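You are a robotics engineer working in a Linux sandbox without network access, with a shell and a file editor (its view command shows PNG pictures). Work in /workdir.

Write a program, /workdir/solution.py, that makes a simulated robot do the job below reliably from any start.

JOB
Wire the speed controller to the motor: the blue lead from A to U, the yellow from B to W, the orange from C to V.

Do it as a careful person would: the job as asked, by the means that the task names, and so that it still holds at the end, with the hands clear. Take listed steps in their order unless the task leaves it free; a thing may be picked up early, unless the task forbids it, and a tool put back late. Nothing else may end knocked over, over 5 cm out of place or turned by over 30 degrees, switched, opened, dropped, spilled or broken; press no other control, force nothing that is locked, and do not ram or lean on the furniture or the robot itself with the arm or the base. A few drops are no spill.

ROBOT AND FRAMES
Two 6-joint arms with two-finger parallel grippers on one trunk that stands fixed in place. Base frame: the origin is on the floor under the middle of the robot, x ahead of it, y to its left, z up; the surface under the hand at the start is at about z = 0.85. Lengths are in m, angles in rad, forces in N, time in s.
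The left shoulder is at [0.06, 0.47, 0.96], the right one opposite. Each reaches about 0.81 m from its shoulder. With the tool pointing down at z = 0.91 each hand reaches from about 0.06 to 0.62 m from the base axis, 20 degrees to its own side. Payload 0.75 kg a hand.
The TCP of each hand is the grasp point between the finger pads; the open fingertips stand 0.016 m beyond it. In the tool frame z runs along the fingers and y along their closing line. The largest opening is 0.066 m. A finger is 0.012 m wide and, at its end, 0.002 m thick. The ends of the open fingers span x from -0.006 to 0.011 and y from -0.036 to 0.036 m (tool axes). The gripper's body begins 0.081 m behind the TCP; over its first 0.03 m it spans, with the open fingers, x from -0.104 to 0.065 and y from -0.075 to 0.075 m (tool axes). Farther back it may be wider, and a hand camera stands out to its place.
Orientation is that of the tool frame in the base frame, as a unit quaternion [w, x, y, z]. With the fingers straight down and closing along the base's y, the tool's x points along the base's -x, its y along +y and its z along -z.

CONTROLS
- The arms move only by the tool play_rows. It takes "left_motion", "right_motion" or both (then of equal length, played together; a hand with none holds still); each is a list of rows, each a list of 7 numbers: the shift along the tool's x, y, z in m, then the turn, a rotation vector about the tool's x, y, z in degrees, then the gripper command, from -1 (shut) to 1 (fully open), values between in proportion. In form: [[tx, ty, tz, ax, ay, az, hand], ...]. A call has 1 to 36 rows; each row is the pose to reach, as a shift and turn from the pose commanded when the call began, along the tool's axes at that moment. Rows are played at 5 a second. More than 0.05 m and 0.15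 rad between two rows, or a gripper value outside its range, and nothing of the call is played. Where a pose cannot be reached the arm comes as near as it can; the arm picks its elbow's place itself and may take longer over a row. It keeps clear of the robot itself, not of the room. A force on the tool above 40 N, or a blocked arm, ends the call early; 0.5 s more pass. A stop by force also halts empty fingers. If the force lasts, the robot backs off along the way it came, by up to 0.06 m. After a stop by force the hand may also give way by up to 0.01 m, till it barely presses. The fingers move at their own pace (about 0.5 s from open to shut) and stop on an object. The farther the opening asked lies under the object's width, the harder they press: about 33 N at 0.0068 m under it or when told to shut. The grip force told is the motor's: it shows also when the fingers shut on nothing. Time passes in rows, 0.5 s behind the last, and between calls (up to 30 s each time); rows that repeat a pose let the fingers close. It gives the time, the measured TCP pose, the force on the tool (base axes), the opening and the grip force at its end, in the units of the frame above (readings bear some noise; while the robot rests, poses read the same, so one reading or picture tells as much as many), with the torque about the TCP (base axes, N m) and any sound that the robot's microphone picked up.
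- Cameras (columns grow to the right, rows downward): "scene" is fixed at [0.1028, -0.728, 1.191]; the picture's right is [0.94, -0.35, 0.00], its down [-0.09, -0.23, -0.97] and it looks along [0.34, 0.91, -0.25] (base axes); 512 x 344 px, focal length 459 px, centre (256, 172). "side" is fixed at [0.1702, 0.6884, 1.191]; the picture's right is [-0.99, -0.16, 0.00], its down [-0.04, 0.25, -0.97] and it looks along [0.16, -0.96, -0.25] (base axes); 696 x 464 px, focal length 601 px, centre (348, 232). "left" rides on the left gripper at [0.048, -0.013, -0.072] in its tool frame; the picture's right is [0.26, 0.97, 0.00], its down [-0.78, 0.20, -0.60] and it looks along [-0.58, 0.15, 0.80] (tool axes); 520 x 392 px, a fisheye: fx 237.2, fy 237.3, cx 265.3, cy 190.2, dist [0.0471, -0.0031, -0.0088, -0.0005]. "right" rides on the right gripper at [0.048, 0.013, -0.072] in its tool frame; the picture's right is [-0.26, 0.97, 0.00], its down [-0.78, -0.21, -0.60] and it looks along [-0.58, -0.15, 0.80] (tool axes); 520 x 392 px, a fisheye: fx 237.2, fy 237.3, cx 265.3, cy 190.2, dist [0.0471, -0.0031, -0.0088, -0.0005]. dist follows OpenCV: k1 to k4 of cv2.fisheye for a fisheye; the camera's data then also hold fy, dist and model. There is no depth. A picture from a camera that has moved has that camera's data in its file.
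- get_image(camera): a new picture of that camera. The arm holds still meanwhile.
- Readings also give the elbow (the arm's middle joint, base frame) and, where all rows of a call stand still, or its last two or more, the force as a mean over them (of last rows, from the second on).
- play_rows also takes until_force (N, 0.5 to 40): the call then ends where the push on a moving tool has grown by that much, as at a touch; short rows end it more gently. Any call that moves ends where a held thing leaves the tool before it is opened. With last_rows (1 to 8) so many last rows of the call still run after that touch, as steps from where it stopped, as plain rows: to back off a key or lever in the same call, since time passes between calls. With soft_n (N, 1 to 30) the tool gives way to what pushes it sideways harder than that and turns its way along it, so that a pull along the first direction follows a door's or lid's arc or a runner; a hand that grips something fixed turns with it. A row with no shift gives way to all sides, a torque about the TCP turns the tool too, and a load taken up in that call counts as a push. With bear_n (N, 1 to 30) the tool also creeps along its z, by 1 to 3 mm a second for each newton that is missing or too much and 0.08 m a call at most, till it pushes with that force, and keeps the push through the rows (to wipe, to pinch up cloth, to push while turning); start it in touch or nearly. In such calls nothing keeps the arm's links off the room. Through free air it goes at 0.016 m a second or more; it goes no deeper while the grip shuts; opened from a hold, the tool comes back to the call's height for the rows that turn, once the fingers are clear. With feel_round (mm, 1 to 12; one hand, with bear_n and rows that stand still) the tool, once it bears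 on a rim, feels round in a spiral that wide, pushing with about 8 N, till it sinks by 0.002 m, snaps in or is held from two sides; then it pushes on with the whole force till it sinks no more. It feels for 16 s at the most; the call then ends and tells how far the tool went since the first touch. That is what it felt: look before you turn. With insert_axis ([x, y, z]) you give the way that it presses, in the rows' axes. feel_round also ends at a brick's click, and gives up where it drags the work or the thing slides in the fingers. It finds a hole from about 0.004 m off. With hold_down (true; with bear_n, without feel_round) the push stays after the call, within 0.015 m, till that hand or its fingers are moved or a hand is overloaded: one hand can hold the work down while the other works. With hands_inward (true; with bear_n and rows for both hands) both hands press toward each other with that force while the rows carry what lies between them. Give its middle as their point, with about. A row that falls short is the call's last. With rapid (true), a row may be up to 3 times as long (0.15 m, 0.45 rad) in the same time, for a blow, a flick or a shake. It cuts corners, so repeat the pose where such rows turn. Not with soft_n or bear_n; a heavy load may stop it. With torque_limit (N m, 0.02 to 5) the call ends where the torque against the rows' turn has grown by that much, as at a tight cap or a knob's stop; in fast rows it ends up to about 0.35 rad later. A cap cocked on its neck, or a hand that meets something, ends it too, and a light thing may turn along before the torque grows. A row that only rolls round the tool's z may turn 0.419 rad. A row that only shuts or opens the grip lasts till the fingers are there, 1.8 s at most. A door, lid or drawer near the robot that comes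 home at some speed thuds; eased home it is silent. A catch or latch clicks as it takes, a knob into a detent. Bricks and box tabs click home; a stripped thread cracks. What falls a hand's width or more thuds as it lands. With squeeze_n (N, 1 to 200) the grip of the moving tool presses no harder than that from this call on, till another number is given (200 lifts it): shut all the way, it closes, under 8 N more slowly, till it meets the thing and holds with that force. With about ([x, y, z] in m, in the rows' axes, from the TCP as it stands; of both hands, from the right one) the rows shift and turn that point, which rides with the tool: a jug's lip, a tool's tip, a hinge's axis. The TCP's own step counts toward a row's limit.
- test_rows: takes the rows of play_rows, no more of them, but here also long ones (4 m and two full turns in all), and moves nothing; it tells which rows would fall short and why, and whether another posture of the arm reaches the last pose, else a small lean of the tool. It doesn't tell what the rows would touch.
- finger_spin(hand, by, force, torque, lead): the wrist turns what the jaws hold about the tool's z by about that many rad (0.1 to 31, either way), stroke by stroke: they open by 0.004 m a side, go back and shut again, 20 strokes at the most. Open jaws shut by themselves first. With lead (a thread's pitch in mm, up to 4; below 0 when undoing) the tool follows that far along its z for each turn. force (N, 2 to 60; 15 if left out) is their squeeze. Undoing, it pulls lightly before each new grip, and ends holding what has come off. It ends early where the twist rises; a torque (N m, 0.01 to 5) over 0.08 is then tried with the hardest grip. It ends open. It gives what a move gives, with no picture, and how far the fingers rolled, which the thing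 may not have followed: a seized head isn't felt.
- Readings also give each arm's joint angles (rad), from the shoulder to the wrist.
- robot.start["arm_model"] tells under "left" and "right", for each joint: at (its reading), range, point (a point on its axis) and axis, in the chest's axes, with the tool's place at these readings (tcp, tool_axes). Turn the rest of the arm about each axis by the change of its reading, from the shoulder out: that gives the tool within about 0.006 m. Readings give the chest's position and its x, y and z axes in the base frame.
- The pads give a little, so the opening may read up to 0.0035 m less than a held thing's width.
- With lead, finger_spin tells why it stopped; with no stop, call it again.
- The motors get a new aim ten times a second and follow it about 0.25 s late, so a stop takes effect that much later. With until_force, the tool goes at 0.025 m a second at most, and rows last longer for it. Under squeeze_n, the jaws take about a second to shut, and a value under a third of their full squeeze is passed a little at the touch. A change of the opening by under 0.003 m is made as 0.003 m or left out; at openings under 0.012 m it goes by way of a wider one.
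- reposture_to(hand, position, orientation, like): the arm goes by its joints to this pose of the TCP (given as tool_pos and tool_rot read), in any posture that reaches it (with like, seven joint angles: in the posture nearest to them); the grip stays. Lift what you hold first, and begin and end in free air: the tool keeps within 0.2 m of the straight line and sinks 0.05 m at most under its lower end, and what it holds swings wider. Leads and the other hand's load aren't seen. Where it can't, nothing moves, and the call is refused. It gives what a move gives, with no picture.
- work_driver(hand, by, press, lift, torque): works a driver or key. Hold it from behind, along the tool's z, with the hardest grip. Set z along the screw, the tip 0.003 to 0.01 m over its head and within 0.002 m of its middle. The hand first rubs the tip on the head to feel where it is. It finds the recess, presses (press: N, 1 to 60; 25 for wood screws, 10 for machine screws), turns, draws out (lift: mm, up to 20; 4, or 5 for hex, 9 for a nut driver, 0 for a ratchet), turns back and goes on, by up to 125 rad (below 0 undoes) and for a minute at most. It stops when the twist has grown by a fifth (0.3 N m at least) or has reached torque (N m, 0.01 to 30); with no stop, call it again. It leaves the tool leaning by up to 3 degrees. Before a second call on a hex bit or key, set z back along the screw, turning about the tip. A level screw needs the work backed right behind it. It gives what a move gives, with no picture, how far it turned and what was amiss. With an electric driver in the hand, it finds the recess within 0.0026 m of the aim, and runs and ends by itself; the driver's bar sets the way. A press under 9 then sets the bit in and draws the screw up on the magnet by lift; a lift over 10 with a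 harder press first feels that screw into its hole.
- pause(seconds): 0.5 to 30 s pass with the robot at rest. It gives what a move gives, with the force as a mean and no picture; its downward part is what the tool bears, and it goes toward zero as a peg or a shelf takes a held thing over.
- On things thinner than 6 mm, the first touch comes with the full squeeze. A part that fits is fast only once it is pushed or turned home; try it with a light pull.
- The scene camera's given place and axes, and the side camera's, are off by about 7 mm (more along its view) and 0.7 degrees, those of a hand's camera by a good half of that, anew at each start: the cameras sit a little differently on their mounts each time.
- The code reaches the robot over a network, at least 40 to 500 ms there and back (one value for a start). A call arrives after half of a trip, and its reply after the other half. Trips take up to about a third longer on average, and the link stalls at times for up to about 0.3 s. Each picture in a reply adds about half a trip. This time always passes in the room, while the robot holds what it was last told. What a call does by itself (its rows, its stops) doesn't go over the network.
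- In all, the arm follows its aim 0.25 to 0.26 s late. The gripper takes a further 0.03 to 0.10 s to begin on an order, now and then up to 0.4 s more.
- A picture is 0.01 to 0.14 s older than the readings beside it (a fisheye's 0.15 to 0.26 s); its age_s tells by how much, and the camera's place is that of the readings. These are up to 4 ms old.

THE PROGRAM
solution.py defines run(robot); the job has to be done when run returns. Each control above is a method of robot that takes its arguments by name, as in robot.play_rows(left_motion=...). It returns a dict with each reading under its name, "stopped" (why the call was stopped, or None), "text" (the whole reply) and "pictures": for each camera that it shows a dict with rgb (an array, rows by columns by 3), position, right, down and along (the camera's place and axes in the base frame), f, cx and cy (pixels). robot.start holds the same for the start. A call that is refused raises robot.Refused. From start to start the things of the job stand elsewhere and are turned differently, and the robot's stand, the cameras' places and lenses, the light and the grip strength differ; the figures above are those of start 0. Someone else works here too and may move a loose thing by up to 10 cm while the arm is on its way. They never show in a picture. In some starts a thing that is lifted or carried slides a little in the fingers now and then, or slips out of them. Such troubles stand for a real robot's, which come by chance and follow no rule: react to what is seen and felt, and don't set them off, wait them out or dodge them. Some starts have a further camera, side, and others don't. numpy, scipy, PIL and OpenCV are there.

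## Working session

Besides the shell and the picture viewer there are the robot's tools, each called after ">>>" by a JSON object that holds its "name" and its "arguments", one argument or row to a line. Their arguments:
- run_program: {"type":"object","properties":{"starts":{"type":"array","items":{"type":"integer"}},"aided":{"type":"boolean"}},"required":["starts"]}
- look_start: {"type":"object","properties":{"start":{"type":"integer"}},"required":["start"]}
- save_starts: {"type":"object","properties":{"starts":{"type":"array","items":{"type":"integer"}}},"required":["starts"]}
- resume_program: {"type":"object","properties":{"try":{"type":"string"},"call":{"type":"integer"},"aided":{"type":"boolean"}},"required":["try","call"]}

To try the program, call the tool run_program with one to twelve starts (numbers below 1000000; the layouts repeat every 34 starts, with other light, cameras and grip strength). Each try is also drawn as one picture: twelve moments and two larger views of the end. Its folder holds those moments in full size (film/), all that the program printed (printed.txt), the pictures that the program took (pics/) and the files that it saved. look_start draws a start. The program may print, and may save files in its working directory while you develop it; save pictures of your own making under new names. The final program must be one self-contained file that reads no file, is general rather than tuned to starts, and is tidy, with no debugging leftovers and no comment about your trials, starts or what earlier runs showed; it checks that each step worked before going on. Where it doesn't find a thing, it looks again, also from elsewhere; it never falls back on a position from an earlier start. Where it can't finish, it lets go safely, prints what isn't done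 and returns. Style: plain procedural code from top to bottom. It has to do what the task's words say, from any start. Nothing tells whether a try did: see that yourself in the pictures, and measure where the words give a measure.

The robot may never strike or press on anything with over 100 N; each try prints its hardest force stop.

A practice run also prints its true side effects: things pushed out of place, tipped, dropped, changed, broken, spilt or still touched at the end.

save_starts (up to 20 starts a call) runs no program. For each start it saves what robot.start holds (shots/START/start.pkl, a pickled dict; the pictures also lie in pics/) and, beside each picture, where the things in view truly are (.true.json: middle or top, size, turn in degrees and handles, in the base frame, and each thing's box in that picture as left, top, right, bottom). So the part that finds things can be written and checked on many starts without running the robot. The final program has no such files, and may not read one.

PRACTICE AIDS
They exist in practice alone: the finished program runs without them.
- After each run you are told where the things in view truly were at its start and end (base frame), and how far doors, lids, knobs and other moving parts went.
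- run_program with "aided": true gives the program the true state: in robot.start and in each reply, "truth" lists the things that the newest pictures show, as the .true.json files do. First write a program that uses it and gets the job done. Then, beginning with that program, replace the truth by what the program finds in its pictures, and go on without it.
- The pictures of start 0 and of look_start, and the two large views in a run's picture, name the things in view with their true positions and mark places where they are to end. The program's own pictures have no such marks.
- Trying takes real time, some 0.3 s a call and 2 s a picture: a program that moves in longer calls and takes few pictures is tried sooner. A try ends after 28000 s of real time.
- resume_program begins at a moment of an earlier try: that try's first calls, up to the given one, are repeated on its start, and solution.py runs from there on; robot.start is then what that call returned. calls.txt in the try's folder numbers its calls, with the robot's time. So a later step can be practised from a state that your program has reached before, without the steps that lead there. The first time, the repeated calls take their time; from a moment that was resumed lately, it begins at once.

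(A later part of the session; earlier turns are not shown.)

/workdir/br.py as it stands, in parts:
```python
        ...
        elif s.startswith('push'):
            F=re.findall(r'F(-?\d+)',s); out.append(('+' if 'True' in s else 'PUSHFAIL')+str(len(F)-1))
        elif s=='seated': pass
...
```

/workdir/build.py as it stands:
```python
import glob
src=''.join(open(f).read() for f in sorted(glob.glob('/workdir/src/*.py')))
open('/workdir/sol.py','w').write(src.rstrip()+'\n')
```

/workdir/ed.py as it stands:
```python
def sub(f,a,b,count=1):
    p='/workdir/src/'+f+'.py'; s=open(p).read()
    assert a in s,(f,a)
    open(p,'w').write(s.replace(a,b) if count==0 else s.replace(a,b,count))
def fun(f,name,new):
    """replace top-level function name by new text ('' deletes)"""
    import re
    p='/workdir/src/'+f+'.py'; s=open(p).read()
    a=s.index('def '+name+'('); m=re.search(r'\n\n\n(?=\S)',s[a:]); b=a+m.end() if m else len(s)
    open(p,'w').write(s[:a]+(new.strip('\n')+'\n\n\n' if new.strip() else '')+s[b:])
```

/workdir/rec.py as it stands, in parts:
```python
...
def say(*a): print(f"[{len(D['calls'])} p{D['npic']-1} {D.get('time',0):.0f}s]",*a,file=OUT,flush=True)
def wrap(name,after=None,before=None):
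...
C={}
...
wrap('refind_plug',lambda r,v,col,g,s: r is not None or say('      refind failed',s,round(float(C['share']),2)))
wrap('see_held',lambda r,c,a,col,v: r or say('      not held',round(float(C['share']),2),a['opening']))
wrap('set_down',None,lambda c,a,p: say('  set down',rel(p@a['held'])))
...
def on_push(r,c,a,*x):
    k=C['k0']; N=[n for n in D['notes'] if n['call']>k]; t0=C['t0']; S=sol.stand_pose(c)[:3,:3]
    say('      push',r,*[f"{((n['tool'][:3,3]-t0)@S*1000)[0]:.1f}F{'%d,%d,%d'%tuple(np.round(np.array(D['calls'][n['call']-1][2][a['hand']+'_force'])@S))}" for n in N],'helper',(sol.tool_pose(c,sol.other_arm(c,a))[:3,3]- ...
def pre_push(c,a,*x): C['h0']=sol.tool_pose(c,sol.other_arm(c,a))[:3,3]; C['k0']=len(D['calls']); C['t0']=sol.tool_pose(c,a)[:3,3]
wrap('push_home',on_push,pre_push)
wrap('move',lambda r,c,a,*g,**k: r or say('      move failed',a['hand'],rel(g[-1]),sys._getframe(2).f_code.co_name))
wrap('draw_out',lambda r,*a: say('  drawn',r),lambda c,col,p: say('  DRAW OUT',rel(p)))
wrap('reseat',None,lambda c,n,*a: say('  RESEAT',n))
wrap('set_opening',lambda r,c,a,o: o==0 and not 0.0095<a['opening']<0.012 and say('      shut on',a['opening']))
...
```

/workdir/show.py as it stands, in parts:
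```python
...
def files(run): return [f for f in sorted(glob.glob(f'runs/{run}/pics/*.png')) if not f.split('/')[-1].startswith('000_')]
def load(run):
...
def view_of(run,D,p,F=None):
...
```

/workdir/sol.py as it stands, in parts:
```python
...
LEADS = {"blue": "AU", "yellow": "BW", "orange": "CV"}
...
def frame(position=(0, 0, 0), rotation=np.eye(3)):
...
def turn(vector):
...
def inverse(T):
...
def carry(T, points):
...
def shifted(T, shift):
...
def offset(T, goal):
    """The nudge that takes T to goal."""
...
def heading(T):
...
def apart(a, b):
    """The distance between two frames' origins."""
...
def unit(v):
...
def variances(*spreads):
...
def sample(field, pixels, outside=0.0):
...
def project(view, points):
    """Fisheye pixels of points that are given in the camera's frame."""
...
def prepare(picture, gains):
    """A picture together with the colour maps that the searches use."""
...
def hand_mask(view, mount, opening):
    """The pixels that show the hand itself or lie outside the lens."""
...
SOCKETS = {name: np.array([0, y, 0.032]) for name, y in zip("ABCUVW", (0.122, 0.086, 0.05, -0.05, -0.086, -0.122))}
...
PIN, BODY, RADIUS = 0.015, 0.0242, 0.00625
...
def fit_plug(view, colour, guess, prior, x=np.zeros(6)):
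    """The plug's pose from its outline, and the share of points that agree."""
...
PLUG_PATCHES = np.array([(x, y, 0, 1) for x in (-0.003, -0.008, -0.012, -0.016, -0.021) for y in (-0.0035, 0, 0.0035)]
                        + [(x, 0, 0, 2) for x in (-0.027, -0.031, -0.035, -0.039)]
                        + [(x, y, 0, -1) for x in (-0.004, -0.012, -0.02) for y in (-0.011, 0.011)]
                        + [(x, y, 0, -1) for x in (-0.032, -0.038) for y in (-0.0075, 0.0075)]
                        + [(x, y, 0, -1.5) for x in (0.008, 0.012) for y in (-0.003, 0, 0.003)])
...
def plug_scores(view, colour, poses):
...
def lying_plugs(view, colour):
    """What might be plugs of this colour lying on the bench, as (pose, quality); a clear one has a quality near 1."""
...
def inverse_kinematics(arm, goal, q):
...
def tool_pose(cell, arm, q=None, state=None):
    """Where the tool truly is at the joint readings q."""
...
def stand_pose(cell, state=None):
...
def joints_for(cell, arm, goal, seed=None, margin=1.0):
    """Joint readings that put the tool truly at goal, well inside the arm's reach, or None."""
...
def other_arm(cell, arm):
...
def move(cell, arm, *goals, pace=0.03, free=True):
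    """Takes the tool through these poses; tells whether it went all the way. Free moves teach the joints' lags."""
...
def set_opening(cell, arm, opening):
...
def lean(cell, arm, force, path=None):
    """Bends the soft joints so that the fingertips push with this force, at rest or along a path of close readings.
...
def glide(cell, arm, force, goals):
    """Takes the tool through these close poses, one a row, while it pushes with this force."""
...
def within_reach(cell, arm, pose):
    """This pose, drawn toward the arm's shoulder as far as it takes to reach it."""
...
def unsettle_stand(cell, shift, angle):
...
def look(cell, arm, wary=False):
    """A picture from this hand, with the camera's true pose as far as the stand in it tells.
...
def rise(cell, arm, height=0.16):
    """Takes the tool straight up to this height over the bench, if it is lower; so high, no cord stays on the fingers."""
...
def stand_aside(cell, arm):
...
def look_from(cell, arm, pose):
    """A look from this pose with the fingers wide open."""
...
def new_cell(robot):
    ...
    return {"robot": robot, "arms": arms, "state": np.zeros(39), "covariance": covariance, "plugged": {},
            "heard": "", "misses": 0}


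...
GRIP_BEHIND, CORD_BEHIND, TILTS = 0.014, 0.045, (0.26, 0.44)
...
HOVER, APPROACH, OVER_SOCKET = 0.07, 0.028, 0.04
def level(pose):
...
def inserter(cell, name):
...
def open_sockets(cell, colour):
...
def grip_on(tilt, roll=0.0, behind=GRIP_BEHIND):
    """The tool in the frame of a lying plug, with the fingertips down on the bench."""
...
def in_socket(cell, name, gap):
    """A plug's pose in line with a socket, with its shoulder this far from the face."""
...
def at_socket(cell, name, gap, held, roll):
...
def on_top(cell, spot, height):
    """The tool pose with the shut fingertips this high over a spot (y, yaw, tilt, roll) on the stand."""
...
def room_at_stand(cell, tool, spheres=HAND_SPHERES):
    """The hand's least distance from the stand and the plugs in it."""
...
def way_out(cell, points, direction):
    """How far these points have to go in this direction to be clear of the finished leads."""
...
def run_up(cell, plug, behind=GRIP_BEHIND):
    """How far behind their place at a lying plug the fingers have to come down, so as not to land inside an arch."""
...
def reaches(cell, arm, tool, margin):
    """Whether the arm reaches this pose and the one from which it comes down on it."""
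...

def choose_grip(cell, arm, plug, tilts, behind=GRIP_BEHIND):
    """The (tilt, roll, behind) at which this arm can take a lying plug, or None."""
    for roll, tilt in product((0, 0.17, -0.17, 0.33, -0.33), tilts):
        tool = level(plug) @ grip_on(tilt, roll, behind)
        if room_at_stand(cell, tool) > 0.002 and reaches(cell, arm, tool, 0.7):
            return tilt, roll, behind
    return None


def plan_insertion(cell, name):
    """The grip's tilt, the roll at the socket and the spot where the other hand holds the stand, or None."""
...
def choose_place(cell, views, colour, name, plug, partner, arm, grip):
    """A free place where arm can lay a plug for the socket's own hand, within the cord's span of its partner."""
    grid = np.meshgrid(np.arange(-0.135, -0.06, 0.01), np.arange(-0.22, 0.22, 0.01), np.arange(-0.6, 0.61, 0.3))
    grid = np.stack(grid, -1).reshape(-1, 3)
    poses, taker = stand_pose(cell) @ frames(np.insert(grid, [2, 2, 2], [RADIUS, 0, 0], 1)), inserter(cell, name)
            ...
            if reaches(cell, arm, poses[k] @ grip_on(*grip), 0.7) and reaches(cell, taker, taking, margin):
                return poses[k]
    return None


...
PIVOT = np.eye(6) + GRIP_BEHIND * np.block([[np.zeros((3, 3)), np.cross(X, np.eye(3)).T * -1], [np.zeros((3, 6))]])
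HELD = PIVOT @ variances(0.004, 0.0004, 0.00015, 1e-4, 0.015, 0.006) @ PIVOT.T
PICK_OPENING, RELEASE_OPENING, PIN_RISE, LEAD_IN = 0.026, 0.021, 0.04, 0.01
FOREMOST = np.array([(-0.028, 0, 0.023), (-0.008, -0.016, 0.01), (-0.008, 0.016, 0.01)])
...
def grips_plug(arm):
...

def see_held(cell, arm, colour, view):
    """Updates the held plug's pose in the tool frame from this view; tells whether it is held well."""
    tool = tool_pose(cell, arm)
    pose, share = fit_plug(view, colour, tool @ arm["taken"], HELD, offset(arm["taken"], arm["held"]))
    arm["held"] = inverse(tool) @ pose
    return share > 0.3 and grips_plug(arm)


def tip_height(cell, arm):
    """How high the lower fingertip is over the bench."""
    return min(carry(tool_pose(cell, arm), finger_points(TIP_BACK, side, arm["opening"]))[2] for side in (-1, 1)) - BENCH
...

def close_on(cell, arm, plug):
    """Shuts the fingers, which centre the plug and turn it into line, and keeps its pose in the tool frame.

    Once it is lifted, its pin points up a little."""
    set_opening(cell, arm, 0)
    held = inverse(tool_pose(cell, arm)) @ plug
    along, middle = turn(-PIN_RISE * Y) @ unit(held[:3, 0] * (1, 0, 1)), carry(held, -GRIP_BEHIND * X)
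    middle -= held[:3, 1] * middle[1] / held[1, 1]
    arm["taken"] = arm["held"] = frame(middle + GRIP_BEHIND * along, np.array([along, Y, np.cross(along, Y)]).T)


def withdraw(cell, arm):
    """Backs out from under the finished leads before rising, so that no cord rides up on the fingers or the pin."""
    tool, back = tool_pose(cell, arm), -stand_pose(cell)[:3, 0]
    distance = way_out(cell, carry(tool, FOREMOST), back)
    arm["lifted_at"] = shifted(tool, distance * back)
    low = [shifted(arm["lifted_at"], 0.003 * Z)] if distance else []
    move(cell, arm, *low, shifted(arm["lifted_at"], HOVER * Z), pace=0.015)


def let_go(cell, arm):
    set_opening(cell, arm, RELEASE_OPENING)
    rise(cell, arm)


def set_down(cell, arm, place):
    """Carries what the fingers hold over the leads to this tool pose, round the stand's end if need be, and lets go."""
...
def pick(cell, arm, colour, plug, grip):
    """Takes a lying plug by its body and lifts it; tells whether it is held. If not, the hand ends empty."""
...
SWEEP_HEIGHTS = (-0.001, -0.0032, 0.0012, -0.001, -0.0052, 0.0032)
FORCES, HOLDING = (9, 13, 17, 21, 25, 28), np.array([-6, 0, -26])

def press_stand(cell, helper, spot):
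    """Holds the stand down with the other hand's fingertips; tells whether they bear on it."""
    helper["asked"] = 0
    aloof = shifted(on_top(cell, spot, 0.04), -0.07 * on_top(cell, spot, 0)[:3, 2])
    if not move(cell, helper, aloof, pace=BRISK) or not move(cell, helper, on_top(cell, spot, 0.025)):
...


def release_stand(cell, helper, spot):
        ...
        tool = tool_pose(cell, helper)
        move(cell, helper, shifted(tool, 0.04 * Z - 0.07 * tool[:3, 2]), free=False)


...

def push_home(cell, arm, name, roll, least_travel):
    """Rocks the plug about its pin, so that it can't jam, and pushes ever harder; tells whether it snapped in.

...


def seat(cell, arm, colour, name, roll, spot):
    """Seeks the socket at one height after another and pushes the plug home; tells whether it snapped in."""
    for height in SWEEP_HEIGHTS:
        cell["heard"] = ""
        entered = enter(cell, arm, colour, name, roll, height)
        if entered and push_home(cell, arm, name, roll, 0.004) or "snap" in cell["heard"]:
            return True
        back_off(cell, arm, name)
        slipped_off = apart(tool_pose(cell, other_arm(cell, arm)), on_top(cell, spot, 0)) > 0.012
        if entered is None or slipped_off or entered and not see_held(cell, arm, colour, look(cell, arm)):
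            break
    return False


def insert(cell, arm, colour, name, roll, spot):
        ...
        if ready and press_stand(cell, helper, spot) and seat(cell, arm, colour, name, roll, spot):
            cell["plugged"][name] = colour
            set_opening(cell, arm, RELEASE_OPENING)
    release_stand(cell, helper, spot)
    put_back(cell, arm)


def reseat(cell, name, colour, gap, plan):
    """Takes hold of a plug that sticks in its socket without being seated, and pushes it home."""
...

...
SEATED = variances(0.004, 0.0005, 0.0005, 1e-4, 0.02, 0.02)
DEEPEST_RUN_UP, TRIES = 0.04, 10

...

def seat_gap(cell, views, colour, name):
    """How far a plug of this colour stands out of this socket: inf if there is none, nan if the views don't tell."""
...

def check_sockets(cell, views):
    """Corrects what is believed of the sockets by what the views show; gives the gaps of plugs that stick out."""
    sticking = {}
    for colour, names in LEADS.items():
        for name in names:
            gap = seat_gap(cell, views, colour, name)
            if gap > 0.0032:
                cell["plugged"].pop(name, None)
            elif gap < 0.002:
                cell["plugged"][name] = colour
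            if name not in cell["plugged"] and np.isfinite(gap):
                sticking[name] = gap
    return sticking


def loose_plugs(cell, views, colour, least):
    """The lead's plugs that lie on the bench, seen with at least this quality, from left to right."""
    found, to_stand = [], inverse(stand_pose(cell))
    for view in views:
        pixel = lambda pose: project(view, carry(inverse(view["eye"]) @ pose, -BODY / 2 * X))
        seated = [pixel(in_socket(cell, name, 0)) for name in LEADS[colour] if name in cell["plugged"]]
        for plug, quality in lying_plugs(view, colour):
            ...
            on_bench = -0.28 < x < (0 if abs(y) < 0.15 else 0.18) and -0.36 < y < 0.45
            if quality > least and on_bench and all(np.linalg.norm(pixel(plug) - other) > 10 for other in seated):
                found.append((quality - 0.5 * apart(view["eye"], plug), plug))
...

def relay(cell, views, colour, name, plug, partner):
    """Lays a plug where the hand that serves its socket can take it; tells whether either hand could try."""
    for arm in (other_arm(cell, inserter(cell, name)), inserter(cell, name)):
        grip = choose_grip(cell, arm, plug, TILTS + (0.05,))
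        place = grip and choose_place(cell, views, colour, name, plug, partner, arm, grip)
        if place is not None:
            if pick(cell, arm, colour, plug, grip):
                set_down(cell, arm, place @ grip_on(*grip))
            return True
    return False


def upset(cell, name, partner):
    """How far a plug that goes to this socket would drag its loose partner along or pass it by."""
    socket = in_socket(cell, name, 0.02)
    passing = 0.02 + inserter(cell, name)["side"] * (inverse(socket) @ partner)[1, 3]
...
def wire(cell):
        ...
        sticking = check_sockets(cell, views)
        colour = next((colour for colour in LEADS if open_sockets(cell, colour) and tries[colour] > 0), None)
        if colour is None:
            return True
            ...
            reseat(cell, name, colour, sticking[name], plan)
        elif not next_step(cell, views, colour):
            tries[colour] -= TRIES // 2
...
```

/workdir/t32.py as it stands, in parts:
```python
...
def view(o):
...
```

View /workdir/v/b.png

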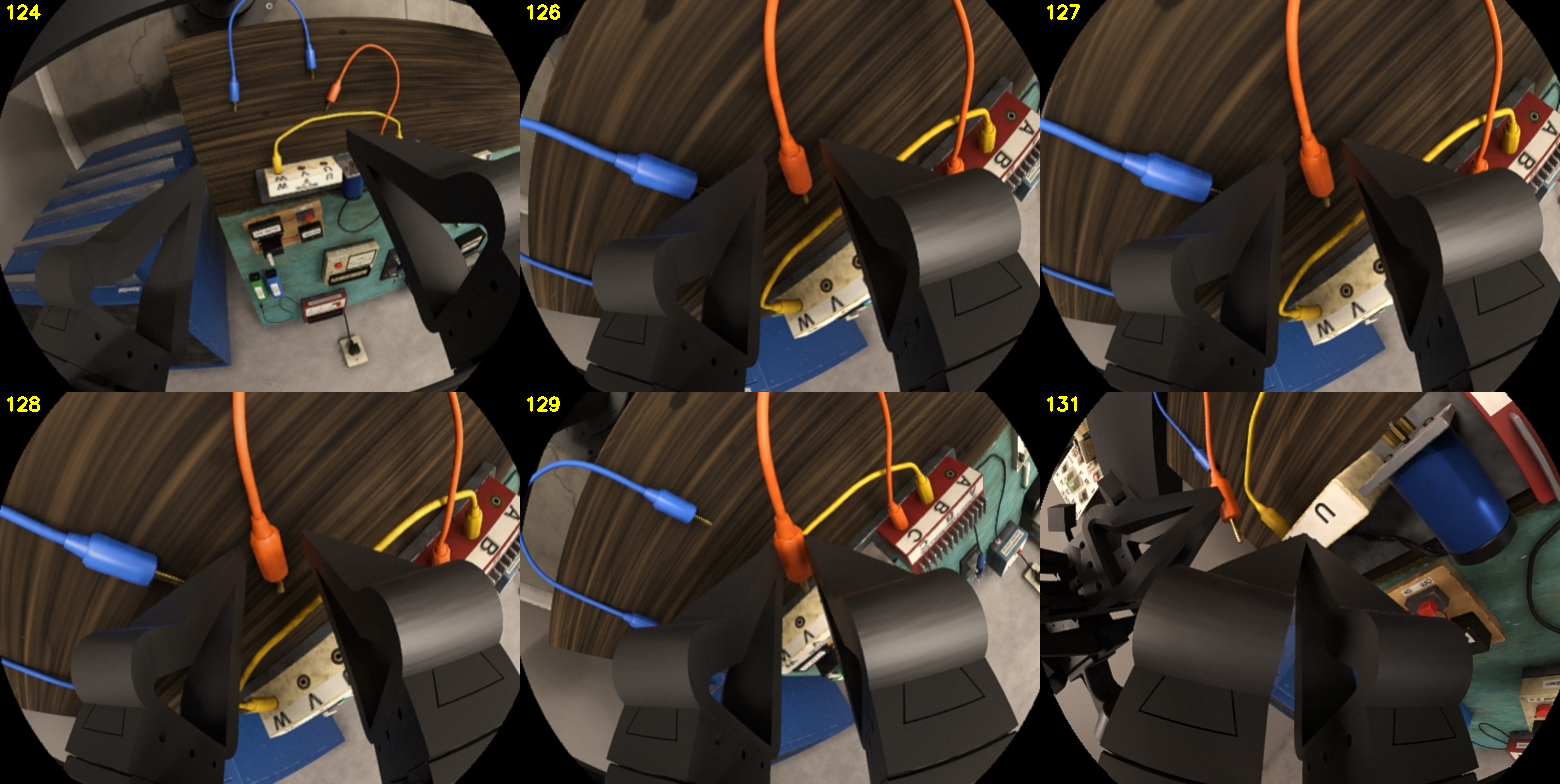

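```bash
cd /workdir && python3 - <<'E'
import show,numpy as np
from sol import *
np.set_printoptions(precision=1,suppress=True,linewidth=200)
D=show.load('019_start22')
for L in D['looks']:
    if L['pic']>=137 and L['truth']:
        P=[t for t in L['truth'] if t['name']=='orange plug']; st=[t for t in L['truth'] if t['name']=='motor test stand']
        if not P or not st: continue
        st=st[0]; S=frame(np.array(st['centre'])*[1,1,0]+[0,0,0.85],turn(np.radians(st['yaw']+90)*Z))@frame(-0.032*X)
        t=max(P,key=lambda t:t['centre'][2]); R=turn(np.radians(t['yaw']+90)*Z)@turn(-np.radians(t['tilt']-90)*Y)
        print(L['pic'],L['by'],(carry(inverse(S),np.array(t['centre'])+0.0093*R[:,0])-SOCKETS['C'])*1000,t['yaw']-st['yaw'],t['tilt'],'stand',st['centre'],st['tilt'],end=' | ' if L['pic']%2 else '\n')
print()
for i,(n,k,r) in enumerate(D['calls']):
    if i>400 and r.get('heard'): print(i,r['heard'],r['time'])
print([round(r['left_gripper_force'],1) for n,k,r in D['calls'][413:421] if 'left_gripper_force' in r])
E
cat runs/019_start22/*.txt | grep -i -E "socket|seat|moved|went" | head; ls runs/019_start22
```

```text
137 enter [-21.8   2.1   0.2] 0.0 91 stand [0.438, 0.074, 0.883] 0 | 138 enter [-12.9  -0.9   0.2] 1.0 91 stand [0.438, 0.074, 0.883] 0
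139 seat [-6.   0.4 -0.2] -2.0 89 stand [0.434, 0.075, 0.884] 0 | 140 enter [-18.9   4.1  -3. ] 0.0 84 stand [0.434, 0.075, 0.883] 0
141 enter [-16.2  -4.   -5. ] 0.0 84 stand [0.434, 0.075, 0.883] 0 | 142 enter [-20.    3.2  -0.1] 0.0 83 stand [0.434, 0.075, 0.883] 0
143 enter [-11.   0.   1.] 1.0 84 stand [0.434, 0.075, 0.883] 0 | 144 seat [-27.    0.1  -3.2] -2.0 89 stand [0.436, 0.075, 0.883] 0
145 enter [-18.9   3.   -1.5] -1.0 87 stand [0.436, 0.075, 0.883] 0 | 146 enter [-10.   -0.    0.5] 1.0 87 stand [0.436, 0.075, 0.883] 0
147 look_from [-3.   0.4  0. ] -1.0 90 stand [0.436, 0.075, 0.883] 0 | 148 look_from [-3.   0.4  0. ] -1.0 90 stand [0.436, 0.075, 0.883] 0
149 reseat [-3.   0.4  0. ] -1.0 90 stand [0.436, 0.075, 0.883] 0 | 150 press_stand [-3.   0.4  0. ] -1.0 90 stand [0.436, 0.075, 0.883] 0
151 reseat [-3.   0.4  0. ] -1.0 90 stand [0.436, 0.075, 0.883] 0 | 152 reseat [-3.   0.4  0. ] -1.0 90 stand [0.436, 0.075, 0.883] 0
153 look_from [-2.   0.4 -0.2] -1.0 89 stand [0.436, 0.075, 0.883] 0 | 154 look_from [-2.   0.4 -0.2] -1.0 89 stand [0.436, 0.075, 0.883] 0
155 reseat [-2.   0.4 -0.2] -1.0 89 stand [0.436, 0.075, 0.883] 0 | 156 press_stand [-2.   0.4 -0.2] -1.0 89 stand [0.436, 0.075, 0.883] 0
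157 reseat [-2.   0.4 -0.2] -1.0 89 stand [0.436, 0.075, 0.883] 0 | 158 reseat [-2.   0.4 -0.2] -1.0 89 stand [0.436, 0.075, 0.883] 0
159 look_from [-2.   0.4 -0.2] -1.0 89 stand [0.436, 0.075, 0.883] 0 | 160 look_from [-2.   0.4 -0.2] -1.0 89 stand [0.436, 0.075, 0.883] 0
161 reseat [-2.   0.4 -0.2] -1.0 89 stand [0.436, 0.075, 0.883] 0 | 162 press_stand [-2.   0.4 -0.2] -1.0 89 stand [0.436, 0.075, 0.883] 0
163 reseat [-2.   0.4  0. ] -1.0 90 stand [0.436, 0.075, 0.883] 0 | 164 reseat [-2.   0.4  0. ] -1.0 90 stand [0.436, 0.075, 0.883] 0
165 look_from [-2.8  0.6  0. ] -1.0 90 stand [0.437, 0.075, 0.883] 0 | 
451 snap 801.2
[33.2, 32.5, 32.7, 32.7, 33.3, 33.5, 32.6, 32.7]
[102 p32 164s]     seated
[137 p42 237s]     seated
[190 p59 337s]     seated
[244 p77 425s]     NOT SEATED
[270 p86 468s]     NOT SEATED
[299 p96 513s]     NOT SEATED
[325 p105 554s]     NOT SEATED
[351 p114 596s]     NOT SEATED
[374 p122 633s]     NOT SEATED
[458 p146 812s]     seated
calls.txt
film
film.png
log.pkl
pics
printed.txt
solution.py
trace.txt
```

```bash
cd /workdir && python3 show.py 019_start2 42 43 -c 2 -s 1.4 -f; sed -n 1,3p runs/019_start22/calls.txt | cut -c1-160; sed -n 458,464p runs/019_start22/calls.txt | cut -c1-160; python3 - <<'E'
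import show,numpy as np,glob,os
from sol import *
for d in sorted(glob.glob('runs/01[89]*')):
    D=show.load(d[5:]); G={}
    for L in D['looks']:
        if L['by']!='look_from' or not L['truth']: continue
        st=[t for t in L['truth'] if t['name']=='motor test stand']
        if not st: continue
        st=st[0]; S=frame(np.array(st['centre'])*[1,1,0]+[0,0,0.85],turn(np.radians(st['yaw']+90)*Z))@frame(-0.032*X)
        for t in L['truth']:
            if t['name'].endswith('plug') and t['centre'][2]>0.878:
                p=carry(inverse(S),t['centre'])
                for n,c in SOCKETS.items():
                    if abs(p[1]-c[1])<0.006 and p[0]>-0.025: G.setdefault(n,[]).append(-(p[0]+0.0093)*1000)
    print(d[5:],' '.join(f"{n}{np.mean(g):.1f}" for n,g in G.items()))
E
```

```text
1 2.1 s reposture_to
2 3.6 s play_rows
3 3.7 s get_image
458 811.6 s play_rows
459 813.4 s play_rows
460 813.4 s get_image
461 819.1 s play_rows
462 819.1 s get_image
463 823.1 s play_rows
464 825.6 s play_rows
018_start0 U0.7 A-0.3 B0.4 W0.7 C0.2 V0.7
018_start20 
018_start3 U0.6 A0.6 B0.2 W-0.8 V1.2 C0.8
018_start7 U0.7 A0.7 B0.7 W1.7 C0.7 V0.7
019_start12 U0.7 A-0.3 B-0.3 W1.7 C-0.3 V0.7
019_start15 B0.4 W2.0 C0.2
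019_start16 B0.7 W0.7 C0.7 V1.7
019_start2 U0.6 A0.0 B-0.1 W-0.0
019_start20 U0.7 A-0.3 B-0.3 W2.7 C-0.3 V1.7
019_start22 U1.5 A1.2 B0.9 C2.4
019_start25 U0.6 A-0.3 B0.4 W0.7 C1.1
019_start5 U0.2 A0.1 B0.3 W0.4 C0.4 V1.3
```

View /workdir/v/a.png

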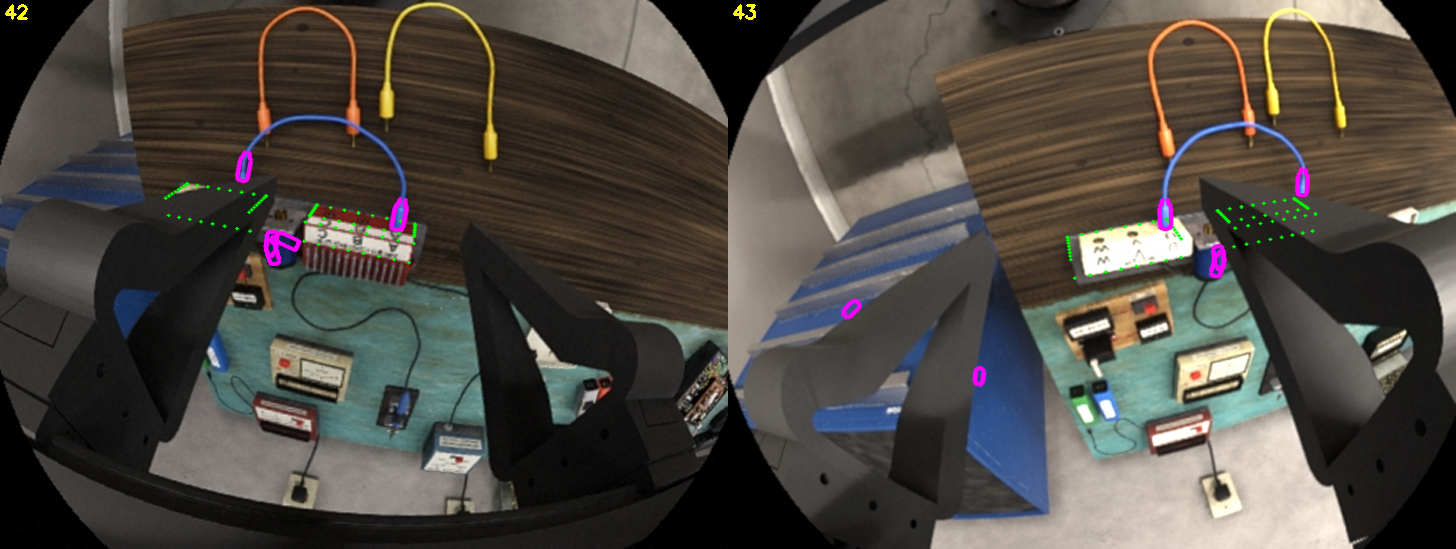

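```bash
cd /workdir && cp -r src src_v6 && cat > e1.py <<'E'
from ed import *
# --- held plug
sub('h_handling','HELD = PIVOT @ variances(0.004, 0.0004, 0.00015, 1e-4, 0.015, 0.006) @ PIVOT.T','HELD = PIVOT @ variances(0.004, 0.0004, 0.00015, 1e-4, 0.1, 0.006) @ PIVOT.T')
sub('h_handling','PICK_OPENING, RELEASE_OPENING, PIN_RISE, LEAD_IN = 0.026, 0.021, 0.04, 0.01','PICK_OPENING, RELEASE_OPENING, LEAD_IN, MOST_PITCH = 0.026, 0.021, 0.01, 0.18')
fun('h_handling','see_held','''
def see_held(cell, arm, colour, view):
    """Updates the held plug's pose in the tool frame from this view; tells whether it is still held well."""
    tool = tool_pose(cell, arm)
    starts = [offset(arm["taken"], arm["held"])] + [PIVOT @ (-0.003 * pitch, 0, 0, 0, -pitch, 0) for pitch in (0.15, 0.35)]
    fits = [fit_plug(view, colour, tool @ arm["taken"], HELD, start) for start in starts]
    pose, share = fits[np.argmax([share - 0.03 * k for k, (_, share) in enumerate(fits)])]
    arm["held"] = inverse(tool) @ pose
    return share > 0.3 and grips_plug(arm) and abs(offset(arm["taken"], arm["held"])[4]) < MOST_PITCH
''')
fun('h_handling','close_on','''
def close_on(cell, arm, plug):
    """Shuts the fingers, which centre the plug and turn it into line, and keeps its pose in the tool frame."""
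    set_opening(cell, arm, 0)
    to_tool = inverse(tool_pose(cell, arm))
    held = to_tool @ level(plug)
    along, middle = unit(held[:3, 0] * (1, 0, 1)), carry(to_tool @ plug, -GRIP_BEHIND * X)
    middle -= held[:3, 1] * middle[1] / held[1, 1]
    arm["taken"] = arm["held"] = frame(middle + GRIP_BEHIND * along, np.array([along, Y, np.cross(along, Y)]).T)
''')
# --- pushing
sub('h_handling','FORCES, HOLDING = (9, 13, 17, 21, 25, 28), np.array([-6, 0, -26])','''FIRST_FORCES, FIRM_FORCES, SHOVING_FORCES = (9, 13), (17, 21, 25), (17, 23, 28, 32)
HOLDING, NECK_BEHIND = np.array([-6, 0, -26]), BODY + 0.008''')
fun('h_handling','push_home','''
def push(cell, arm, roll, forces):
    """Rocks the plug about its pin, so that it can't jam, and pushes with one force after another till it snaps in."""
    helper, angles = other_arm(cell, arm), np.linspace(0, 2 * np.pi, 15)
    holding, start = tool_pose(cell, helper), tool_pose(cell, arm)
    rocking = [frame(rotation=turn((0, 0.055 * np.sin(angle), 0.02 * np.sin(2 * angle)))) for angle in angles]
    for force in forces:
        astray = apart(start, tool_pose(cell, arm)) > 0.016 or apart(holding, tool_pose(cell, helper)) > 0.008
        if "snap" in cell["heard"] or astray:
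            break
        axes = (stand_pose(cell) @ frame(rotation=turn(roll * X)))[:3, :3]
        pivot = arm["held"] @ frame(0.011 * X)
        centre = frame((tool_pose(cell, arm) @ pivot)[:3, 3], axes)
        if not glide(cell, arm, force * axes[:, 0], [centre @ rock @ inverse(pivot) for rock in rocking]):
            break


def ease_off(cell, arm):
    lean(cell, arm, 2 * stand_pose(cell)[:3, 0])
    unsettle_stand(cell, 0.002, 0.015)


def push_home(cell, arm, colour, name, roll):
    """Pushes a pin that seems to have found its socket; tells whether it went in, to the snap or short of it."""
    depth = pin_offset(cell, arm, name)[0]
    push(cell, arm, roll, FIRST_FORCES)
    inside = "snap" in cell["heard"] or (pin_offset(cell, arm, name)[0] - depth > 0.0035
                                         and see_held(cell, arm, colour, look(cell, arm))
                                         and pin_offset(cell, arm, name)[0] > 0.005)
    if inside:
        push(cell, arm, roll, FIRM_FORCES)
    ease_off(cell, arm)
    return inside
''')
fun('h_handling','seat','''
def seat(cell, arm, colour, name, roll, spot):
    """Seeks the socket at one height after another and pushes the plug in; tells whether it sticks in the socket."""
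    for height in SWEEP_HEIGHTS:
        cell["heard"] = ""
        entered = enter(cell, arm, colour, name, roll, height)
        if "snap" in cell["heard"] or entered and push_home(cell, arm, colour, name, roll):
            return True
        back_off(cell, arm, name)
        slipped_off = apart(tool_pose(cell, other_arm(cell, arm)), on_top(cell, spot, 0)) > 0.012
        if entered is None or slipped_off or entered and not see_held(cell, arm, colour, look(cell, arm)):
            break
    return False
''')
sub('h_handling','''            cell["plugged"][name] = colour
            set_opening(cell, arm, RELEASE_OPENING)
    release_stand(cell, helper, spot)
    put_back''','''            set_opening(cell, arm, RELEASE_OPENING)
            if "snap" in cell["heard"]:
                cell["plugged"][name] = colour
    release_stand(cell, helper, spot)
    put_back''')
fun('h_handling','reseat','''
def shove(cell, name, colour, gap, plan):
    """Pushes home a plug that sticks out of its socket, holding it by the neck so that the fingers bear on its body."""
    arm, (tilt, roll, spot) = inserter(cell, name), plan
    helper = other_arm(cell, arm)
    arm["held"] = inverse(grip_on(tilt, 0, NECK_BEHIND))
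    grasp = lambda height: shifted(at_socket(cell, name, gap, arm["held"], roll), height * Z)
    stand_aside(cell, helper)
    rise(cell, arm)
    arm["asked"], cell["heard"] = RELEASE_OPENING, ""
    cell["shoved"].add(name)
    if move(cell, arm, grasp(OVER_SOCKET)) and look(cell, arm)["fit"] and press_stand(cell, helper, spot):
        for height in (0.016, 0):
            move(cell, arm, grasp(height + 0.006), grasp(height), pace=0.008)
            look(cell, arm)
        set_opening(cell, arm, 0)
        if arm["opening"] > 0.003:
            push(cell, arm, roll, SHOVING_FORCES)
            ease_off(cell, arm)
        if "snap" in cell["heard"]:
            cell["plugged"][name] = colour
        set_opening(cell, arm, RELEASE_OPENING)
    release_stand(cell, helper, spot)
    rise(cell, arm)
''')
sub('f_looking','"heard": "", "misses": 0}','"shoved": set(), "heard": "", "misses": 0}')
sub('h_handling','aloof = shifted(on_top(cell, spot, 0.04), -0.07 * on_top(cell, spot, 0)[:3, 2])','aloof = within_reach(cell, helper, shifted(on_top(cell, spot, 0.04), -0.07 * on_top(cell, spot, 0)[:3, 2]))')
sub('h_handling','move(cell, helper, shifted(tool, 0.04 * Z - 0.07 * tool[:3, 2]), free=False)','move(cell, helper, within_reach(cell, helper, shifted(tool, 0.04 * Z - 0.07 * tool[:3, 2])), free=False)')
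E
python3 e1.py && python3 build.py && cat > t36.py <<'E'
import show,numpy as np
from sol import *
np.set_printoptions(precision=2,suppress=True,linewidth=200)
D=show.load('019_start22')
cell=[c for c in D['cells'] if c[0]>190][0][3]; L,R=cell['arms']
print(plan_insertion(cell,'W'),L['range'])
spot=plan_insertion(cell,'W')[2]
def raw(arm,T):
    errors = cell["state"][arm["states"]]; x, y = T[:2, 3] - carry(arm["chest"], arm["points"][0])[:2]
    swing, yaw = np.arctan2(y, x), heading(T) + np.pi
    seed = np.array([-arm["side"] * swing, 0.4, 1.2, 0, 1.5, arm["side"] * (yaw - swing)])
    return inverse_kinematics(arm,T,seed)
for h,b in ((0,0),(0.05,0),(0.04,0.035),(0.04,0.07)):
    T=shifted(on_top(cell,spot,h),-b*on_top(cell,spot,0)[:3,2]); print(h,b,raw(L,T),joints_for(cell,L,T,margin=0))
plug=stand_pose(cell)@frame((-0.084,-0.034,0.006),turn(np.radians(-31)*Z)); print(choose_grip(cell,R,plug,(0.26,)),run_up(cell,plug))
g=choose_grip(cell,R,plug,(0.26,))
for back in (0,0.02,0.04):
    T=shifted(level(plug)@frame(-back*X)@grip_on(*g),HOVER*Z); print(back,raw(R,T),joints_for(cell,R,T,margin=0))
E
python3 t36.py
```

```text
(0.26, 0.1, (-0.04, -1.3, 0.26, -0.5)) [[-3.05  3.05]
 [-1.82  1.22]
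 [ 0.03  3.11]
 [-3.05  3.05]
 [-1.83  2.2 ]
 [-3.05  3.05]]
0 0 [0.69 0.87 0.73 0.56 1.59 5.75] [ 0.67  0.86  0.76  0.59  1.59 -0.54]
0.05 0 [0.69 0.9  0.51 0.57 1.75 5.85] [ 0.67  0.87  0.58  0.59  1.74 -0.44]
0.04 0.035 None [ 0.64  0.93  0.39  0.61  1.86 -0.4 ]
0.04 0.07 None None
(0.26, 0, 0.014) 0.036000000000000004
0 [ 1.22  0.96  0.43 -0.26  1.79 -4.59] [ 1.23  0.97  0.43 -0.28  1.74  1.69]
0.02 [ 1.25  1.04  0.27 -0.27  1.87 -4.58] [ 1.27  1.04  0.29 -0.28  1.82  1.71]
0.04 None None
```

```bash
cd /workdir && cat > e2.py <<'E'
from ed import *
fun('g_planning','choose_grip','''
def choose_grip(cell, arm, plug, tilts, behind=GRIP_BEHIND):
    """The (tilt, roll, behind) at which this arm can take a lying plug, or None."""
    start = -run_up(cell, plug, behind) * level(plug)[:3, 0]
    for roll, tilt in product((0, 0.17, -0.17, 0.33, -0.33), tilts):
        tool = level(plug) @ grip_on(tilt, roll, behind)
        if room_at_stand(cell, tool) > 0.002 and reaches(cell, arm, tool, 0.7) and reaches(cell, arm, shifted(tool, start), 0.5):
            return tilt, roll, behind
    return None
''')
sub('g_planning','''    """A free place where arm can lay a plug for the socket's own hand, within the cord's span of its partner."""''',
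'''    """A free place where arm can lay a plug for the socket's own hand, within the cord's span of its partner.

    Gives its cost and its pose, or None."""''')
sub('g_planning','''                return poses[k]
''','''                return cost[k] + 1.6 - margin, poses[k]
''')
fun('h_handling','withdraw','''
def withdraw(cell, arm):
    """Backs out from under the finished leads before rising, so that no cord rides up on the fingers or the pin."""
    tool, back = tool_pose(cell, arm), -stand_pose(cell)[:3, 0]
    distance = way_out(cell, carry(tool, FOREMOST), back)
    arm["lifted_at"] = shifted(tool, distance * back)
    heights = (0.003, HOVER) if distance else (HOVER,)
    if tip_height(cell, arm) < HOVER / 2:
        move(cell, arm, *[within_reach(cell, arm, shifted(arm["lifted_at"], height * Z)) for height in heights], pace=0.015)
''')
fun('i_wiring','relay','''
def relay(cell, views, colour, name, plug, partner):
    """Lays a plug where the hand that serves its socket can take it; tells whether either hand could try."""
    options = []
    for arm in cell["arms"]:
        grip = choose_grip(cell, arm, plug, TILTS + (0.05,))
        choice = grip and choose_place(cell, views, colour, name, plug, partner, arm, grip)
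        if choice and (apart(plug, choice[1]) > 0.02 or abs(offset(plug, choice[1])[5]) > 0.5):
            options.append((*choice, arm, grip))
    if options:
        _, place, arm, grip = min(options, key=lambda option: option[0])
        if pick(cell, arm, colour, plug, grip):
            set_down(cell, arm, place @ grip_on(*grip))
    return bool(options)
''')
fun('i_wiring','seat_gap','''
def seat_gap(cell, view, colour, name):
    """How far a plug of this colour stands out of this socket: inf if there is none, nan if the view doesn't tell."""
    poses = np.array([in_socket(cell, name, gap) for gap in np.arange(0, 0.012, 0.001)])
    pixels = project(view, carry(inverse(view["eye"]) @ poses[0], PLUG_PATCHES[:, :3]))
    scores = plug_scores(view, colour, poses)
    if not view["fit"] or sample(view["hidden"], pixels, 1).mean() > 0.25:
        return np.nan
    if scores.max() < 0.2:
        return np.inf
    pose, share = fit_plug(view, colour, poses[scores.argmax()], SEATED)
    return -offset(poses[0], pose)[0] if scores.max() > 0.5 and share > 0.55 else np.nan
''')
fun('i_wiring','check_sockets','''
def check_sockets(cell, views):
    """Checks each socket, from close by if it doesn't look as believed; gives the gaps of plugs that need a shove."""
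    sticking = {}
    for colour, names in LEADS.items():
        for name in names:
            arm, snapped = inserter(cell, name), name in cell["plugged"]
            allowed = UNLATCHED if name in cell["shoved"] else FLUSH
            gap = seat_gap(cell, min(views, key=lambda view: apart(view["eye"], in_socket(cell, name, 0))), colour, name)
            if gap > allowed if snapped else gap < np.inf:
                stand_aside(cell, other_arm(cell, arm))
                over = shifted(at_socket(cell, name, 0.005, inverse(grip_on(TILTS[0])), -0.2 * arm["side"]), 0.065 * Z)
                gap = seat_gap(cell, look_from(cell, arm, over), colour, name)
            if gap > UNLATCHED:
                cell["plugged"].pop(name, None)
            elif gap < FLUSH:
                cell["plugged"][name] = colour
            if (allowed if name in cell["plugged"] else FLUSH) < gap < np.inf:
                sticking[name] = gap
    return sticking
''')
sub('i_wiring','DEEPEST_RUN_UP, TRIES = 0.04, 10','FLUSH, UNLATCHED, DEEPEST_RUN_UP, TRIES = 0.0022, 0.0042, 0.04, 10')
sub('i_wiring','np.linalg.norm(pixel(plug) - other) > 10','np.linalg.norm(pixel(plug) - other) > 20')
sub('i_wiring','''        colour = next((colour for colour in LEADS if open_sockets(cell, colour) and tries[colour] > 0), None)
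''','''        unfinished = [colour for colour, names in LEADS.items() if open_sockets(cell, colour) or set(names) & set(sticking)]
        colour = next((colour for colour in unfinished if tries[colour] > 0), None)
''')
sub('i_wiring','reseat(cell, name,','shove(cell, name,')
sub('i_wiring','elif not next_step(cell, views, colour):','elif name or not next_step(cell, views, colour):')
E
python3 e2.py && python3 build.py && python3 - <<'E'
import re
s=open('/workdir/rec.py').read()
s=s.replace("wrap('push_home',on_push,pre_push)","wrap('push',on_push,pre_push)\nwrap('push_home',lambda r,*a: r or say('      NOT INSIDE'))\nwrap('seat_gap',lambda r,c,v,col,n: (v['eye'][2,3]<1.1 or np.isnan(r)) and say('      gap',n,round(r*1000,1),'close' if v['eye'][2,3]<1.1 else ''))")
s=s.replace("say('      push',r,*[","say('      push','snap' in c['heard'],*[")
s=s.replace("wrap('reseat',None,lambda c,n,*a: say('  RESEAT',n))","wrap('shove',None,lambda c,n,*a: say('  SHOVE',n))")
s=s.replace("r or say('      not held',round(float(C['share']),2),a['opening'])","(r and abs(sol.offset(a['taken'],a['held'])[4])<0.1) or say('      pitched' if r else '      not held',round(float(C['share']),2),a['opening'],'pitch %.2f'%-sol.offset(a['taken'],a['held'])[4])")
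open('/workdir/rec.py','w').write(s)
s=open('/workdir/br.py').read()
s=s.replace("('+' if 'True' in s else 'PUSHFAIL')+str(len(F)-1)","('+' if 'True' in s else '-')+str(len(F))")
open('/workdir/br.py','w').write(s)
E
cat > t37.py <<'E'
"""detections in logged surveys: t37.py RUN k.."""
import sys,show,numpy as np,sol
from sol import *
run=sys.argv[1]; D=show.load(run); F=show.files(run); col=sys.argv[2]
for k in map(int,sys.argv[3:]):
    call,_,idx,cell=D['cells'][k]; S=stand_pose(cell); print('#',k,end=' ')
    T={}
    for i in idx:
        for t in D['looks'][i]['truth']:
            if t['name']==col+' plug': T[tuple(t['centre'])]=t
    for t in T.values():
        a=np.radians(t['yaw']+90); p=carry(inverse(S),np.array(t['centre'])+0.0093*np.array([np.cos(a),np.sin(a),0]))*1000; print('TRUE (%d,%d,%d %dd)'%(*p,t['yaw']+90),end=' ')
    print()
    for i in idx:
        v=show.view_of(run,D,D['looks'][i]['pic'],F)
        print('    ',v['L']['hand'][0],v['L']['pic'],*['(%d,%d %dd q%.2f)'%(*(inverse(S)@p)[:2,3]*1000,np.degrees(heading(p)),q) for p,q in lying_plugs(v,col) if q>0.1])
E
python3 t37.py 019_start25 orange 9 10 11 12 14; python3 show.py 019_start25 82 83 93 104 -c 4 -s 2.4 -z 180,50,340,190
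```

```text
# 9 TRUE (-36,140,6 25d) TRUE (-107,108,8 139d) 
     l 82 (9,88 94d q0.44) (-45,142 25d q0.98) (-84,87 -28d q0.60) (-100,21 -19d q0.43) (-86,37 -99d q0.52) (-122,28 -51d q0.32) (-138,50 -88d q0.32) (-134,104 78d q0.21) (128,-14 99d q0.27)
     r 83 (-44,144 26d q0.91) (175,-62 104d q0.35) (-87,37 -101d q0.67) (-98,20 -18d q0.37) (-81,93 -21d q0.51) (-126,99 64d q0.33)
# 10 TRUE (-45,136,6 27d) TRUE (-81,118,9 118d) 
     l 93 (10,88 93d q0.41) (-53,140 27d q0.87) (-68,92 -49d q0.49) (-97,28 -5d q0.50) (-142,47 -80d q0.35) (-81,41 -109d q0.35) (-147,90 -143d q0.21) (135,-70 -63d q0.31) (126,-13 103d q0.28)
     r 94 (-52,142 27d q0.78) (-97,23 -12d q0.28) (-67,95 -48d q0.51) (-136,92 -140d q0.37) (-84,34 -108d q0.44) (174,-63 105d q0.23) (-137,40 -72d q0.31)
# 11 TRUE (-60,130,6 25d) TRUE (-91,112,9 126d) 
     l 104 (10,89 91d q0.44) (-67,133 22d q0.82) (-73,88 -41d q0.56) (-98,24 0d q0.48) (-85,35 -107d q0.37) (-138,30 -58d q0.38) (-117,22 -23d q0.35) (-154,88 -147d q0.24) (-156,83 98d q0.23)
     r 105 (-67,136 28d q0.69) (-97,20 -5d q0.32) (-70,90 -40d q0.53) (-87,34 -110d q0.54) (-151,92 -149d q0.27) (-152,65 106d q0.34) (-135,22 -58d q0.20) (174,-63 105d q0.23) (-151,76 -125d q0.32)
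# 12 TRUE (-92,115,6 67d) TRUE (-154,4,8 196d) 
     l 115 (10,89 92d q0.40) (-97,117 66d q0.94) (-158,5 -163d q0.56) (-115,63 -107d q0.24) (-61,-21 -46d q0.24) (-89,-28 -27d q0.33) (-63,-8 -24d q0.23)
     r 116 (-97,118 67d q0.97) (-156,8 -158d q0.82) (-61,14 -6d q0.31) (-97,-27 -38d q0.27) (175,-62 101d q0.22) (-109,76 -98d q0.32) (-135,40 -119d q0.26) (-99,24 11d q0.23) (-67,-24 -95d q0.25)
# 14 TRUE (-110,57,6 -59d) TRUE (-143,-53,6 -73d) 
     l 129 (9,76 -92d q0.41) (-122,73 112d q1.00) (-147,-53 -72d q0.97) (-153,7 140d q0.62) (-92,-39 -27d q0.44)
     r 130 (-146,-49 -72d q0.98) (-121,75 111d q1.00) (-93,2 -41d q0.37) (175,-63 103d q0.26) (-148,44 153d q0.35) (-162,-12 -105d q0.19)
```

View /workdir/v/a.png

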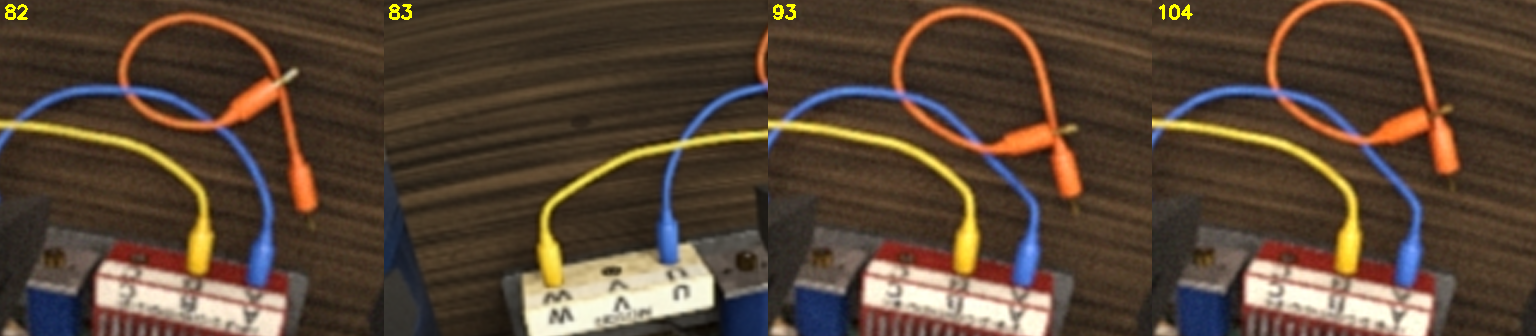

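```bash
cd /workdir && cat > t38.py <<'E'
"""detector test on logged surveys: t38.py variant.py"""
import sys,glob,pickle,os,numpy as np,cv2,sol,show
from sol import *
from multiprocessing import Pool
def items():
    if os.path.exists('t38.pkl'): return pickle.load(open('t38.pkl','rb'))
    out=[]
    for d in sorted(glob.glob('runs/01[89]*')+glob.glob('runs/02*')):
        run=d[5:]
        if not os.path.exists(d+'/log.pkl'): continue
        D=show.load(run); F=show.files(run); seen=set()
        for call,_,idx,cell in D['cells']:
            for col in LEADS:
                names=open_sockets(cell,col)
                if not names: continue
                T={}
                for i in idx:
                    for t in D['looks'][i]['truth'] or []:
                        if t['name']==col+' plug' and t['centre'][2]<0.872: T[tuple(t['centre'])]=t
                key=(col,tuple(sorted((round(c[0],2),round(c[1],2)) for c in T)),len(cell['plugged'])//2 if col=='orange' else 0)
                if key in seen or not T: continue
                seen.add(key)
                out.append(dict(run=run,col=col,cell={k:cell[k] for k in ('state','plugged')},true=list(T.values()),views=[(F[D['looks'][i]['pic']],{k:v for k,v in D['start']['pictures'][D['looks'][i]['hand']].items() if k!='rgb'},{k:D['looks'][i][k] for k in('gains','eye','mount','opening','pic')}) for i in idx]))
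    pickle.dump(out,open('t38.pkl','wb')); return out
def views(o):
    V=[]
    for f,cam,L in o['views']:
        v=sol.prepare(dict(cam,rgb=cv2.imread(f)[...,::-1].copy()),L['gains']); v['eye']=L['eye']; v['hidden']=hand_mask(v,L['mount'],L['opening']); V.append(v)
    return V
def one(o):
    cv2.setNumThreads(1)
    S=inverse(stand_pose(o['cell'])); best=[0]*len(o['true']); false=(0,None)
    for v in views(o):
        seated=[project(v,carry(inverse(v['eye'])@in_socket(o['cell'],n,0),-BODY/2*X)) for n in LEADS[o['col']] if n in o['cell']['plugged']]
        for p,q in sol.lying_plugs(v,o['col']):
            x,y,_=carry(S,p[:3,3]); px=project(v,carry(inverse(v['eye'])@p,-BODY/2*X))
            if not(-0.28<x<(0 if abs(y)<0.15 else 0.18) and -0.36<y<0.45) or any(np.linalg.norm(px-s)<20 for s in seated): continue
            ok=[k for k,t in enumerate(o['true']) if np.linalg.norm(carry(p,-0.0093*X)[:2]-t['centre'][:2])<0.024 and np.cos(heading(p)-np.radians(t['yaw']+90))>0.9]
            if ok: best[ok[0]]=max(best[ok[0]],q)
            elif q>false[0]: false=(q,'(%d,%d %dd)'%(x*1000,y*1000,np.degrees(heading(p))))
    return best,false
if __name__=='__main__':
    A=items()
    if len(sys.argv)>1: exec(open(sys.argv[1]).read(),sol.__dict__)
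    R=Pool(2).map(one,A,4)
    t=np.array([q for b,f in R for q in b]); f=np.array([f[0] for b,f in R])
    print(len(A),'true pct 0,2,5,10,25,50',np.percentile(t,[0,2,5,10,25,50]).round(2),'false 50,75,90,95,98,100',np.percentile(f,[50,75,90,95,98,100]).round(2))
    W=sorted(range(len(A)),key=lambda k:min(R[k][0])-R[k][1][0])[:10]
    for k in W: print('  ',k,A[k]['run'],A[k]['col'],A[k]['views'][0][2]['pic'],np.round(R[k][0],2),round(R[k][1][0],2),R[k][1][1])
E
time python3 t38.py
```

```text
151 true pct 0,2,5,10,25,50 [0.   0.   0.53 0.62 0.9  0.97] false 50,75,90,95,98,100 [0.37 0.48 0.57 0.62 0.76 1.  ]
   136 019_start25 orange 129 [0.   0.98] 1.0 (-122,73 112d)
   126 019_start25 orange 42 [0.99 0.  ] 0.77 (-136,6 -104d)
   138 019_start25 orange 145 [0] 0.72 (-29,-5 -55d)
   131 019_start25 orange 82 [0.98 0.  ] 0.67 (-87,37 -101d)
   129 019_start25 orange 60 [0.98 0.  ] 0.6 (-84,87 -28d)
   120 019_start25 orange 13 [0.98 0.  ] 0.6 (-141,7 -94d)
   139 019_start25 orange 152 [0] 0.59 (-61,-18 52d)
   133 019_start25 orange 104 [0.82 0.  ] 0.56 (-73,88 -41d)
   132 019_start25 orange 93 [0.87 0.  ] 0.51 (-67,95 -48d)
   85 019_start2 orange 147 [0.99 0.  ] 0.5 (-160,-5 156d)
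real	1m6.486s
user	2m5.197s
sys	0m3.084s
```

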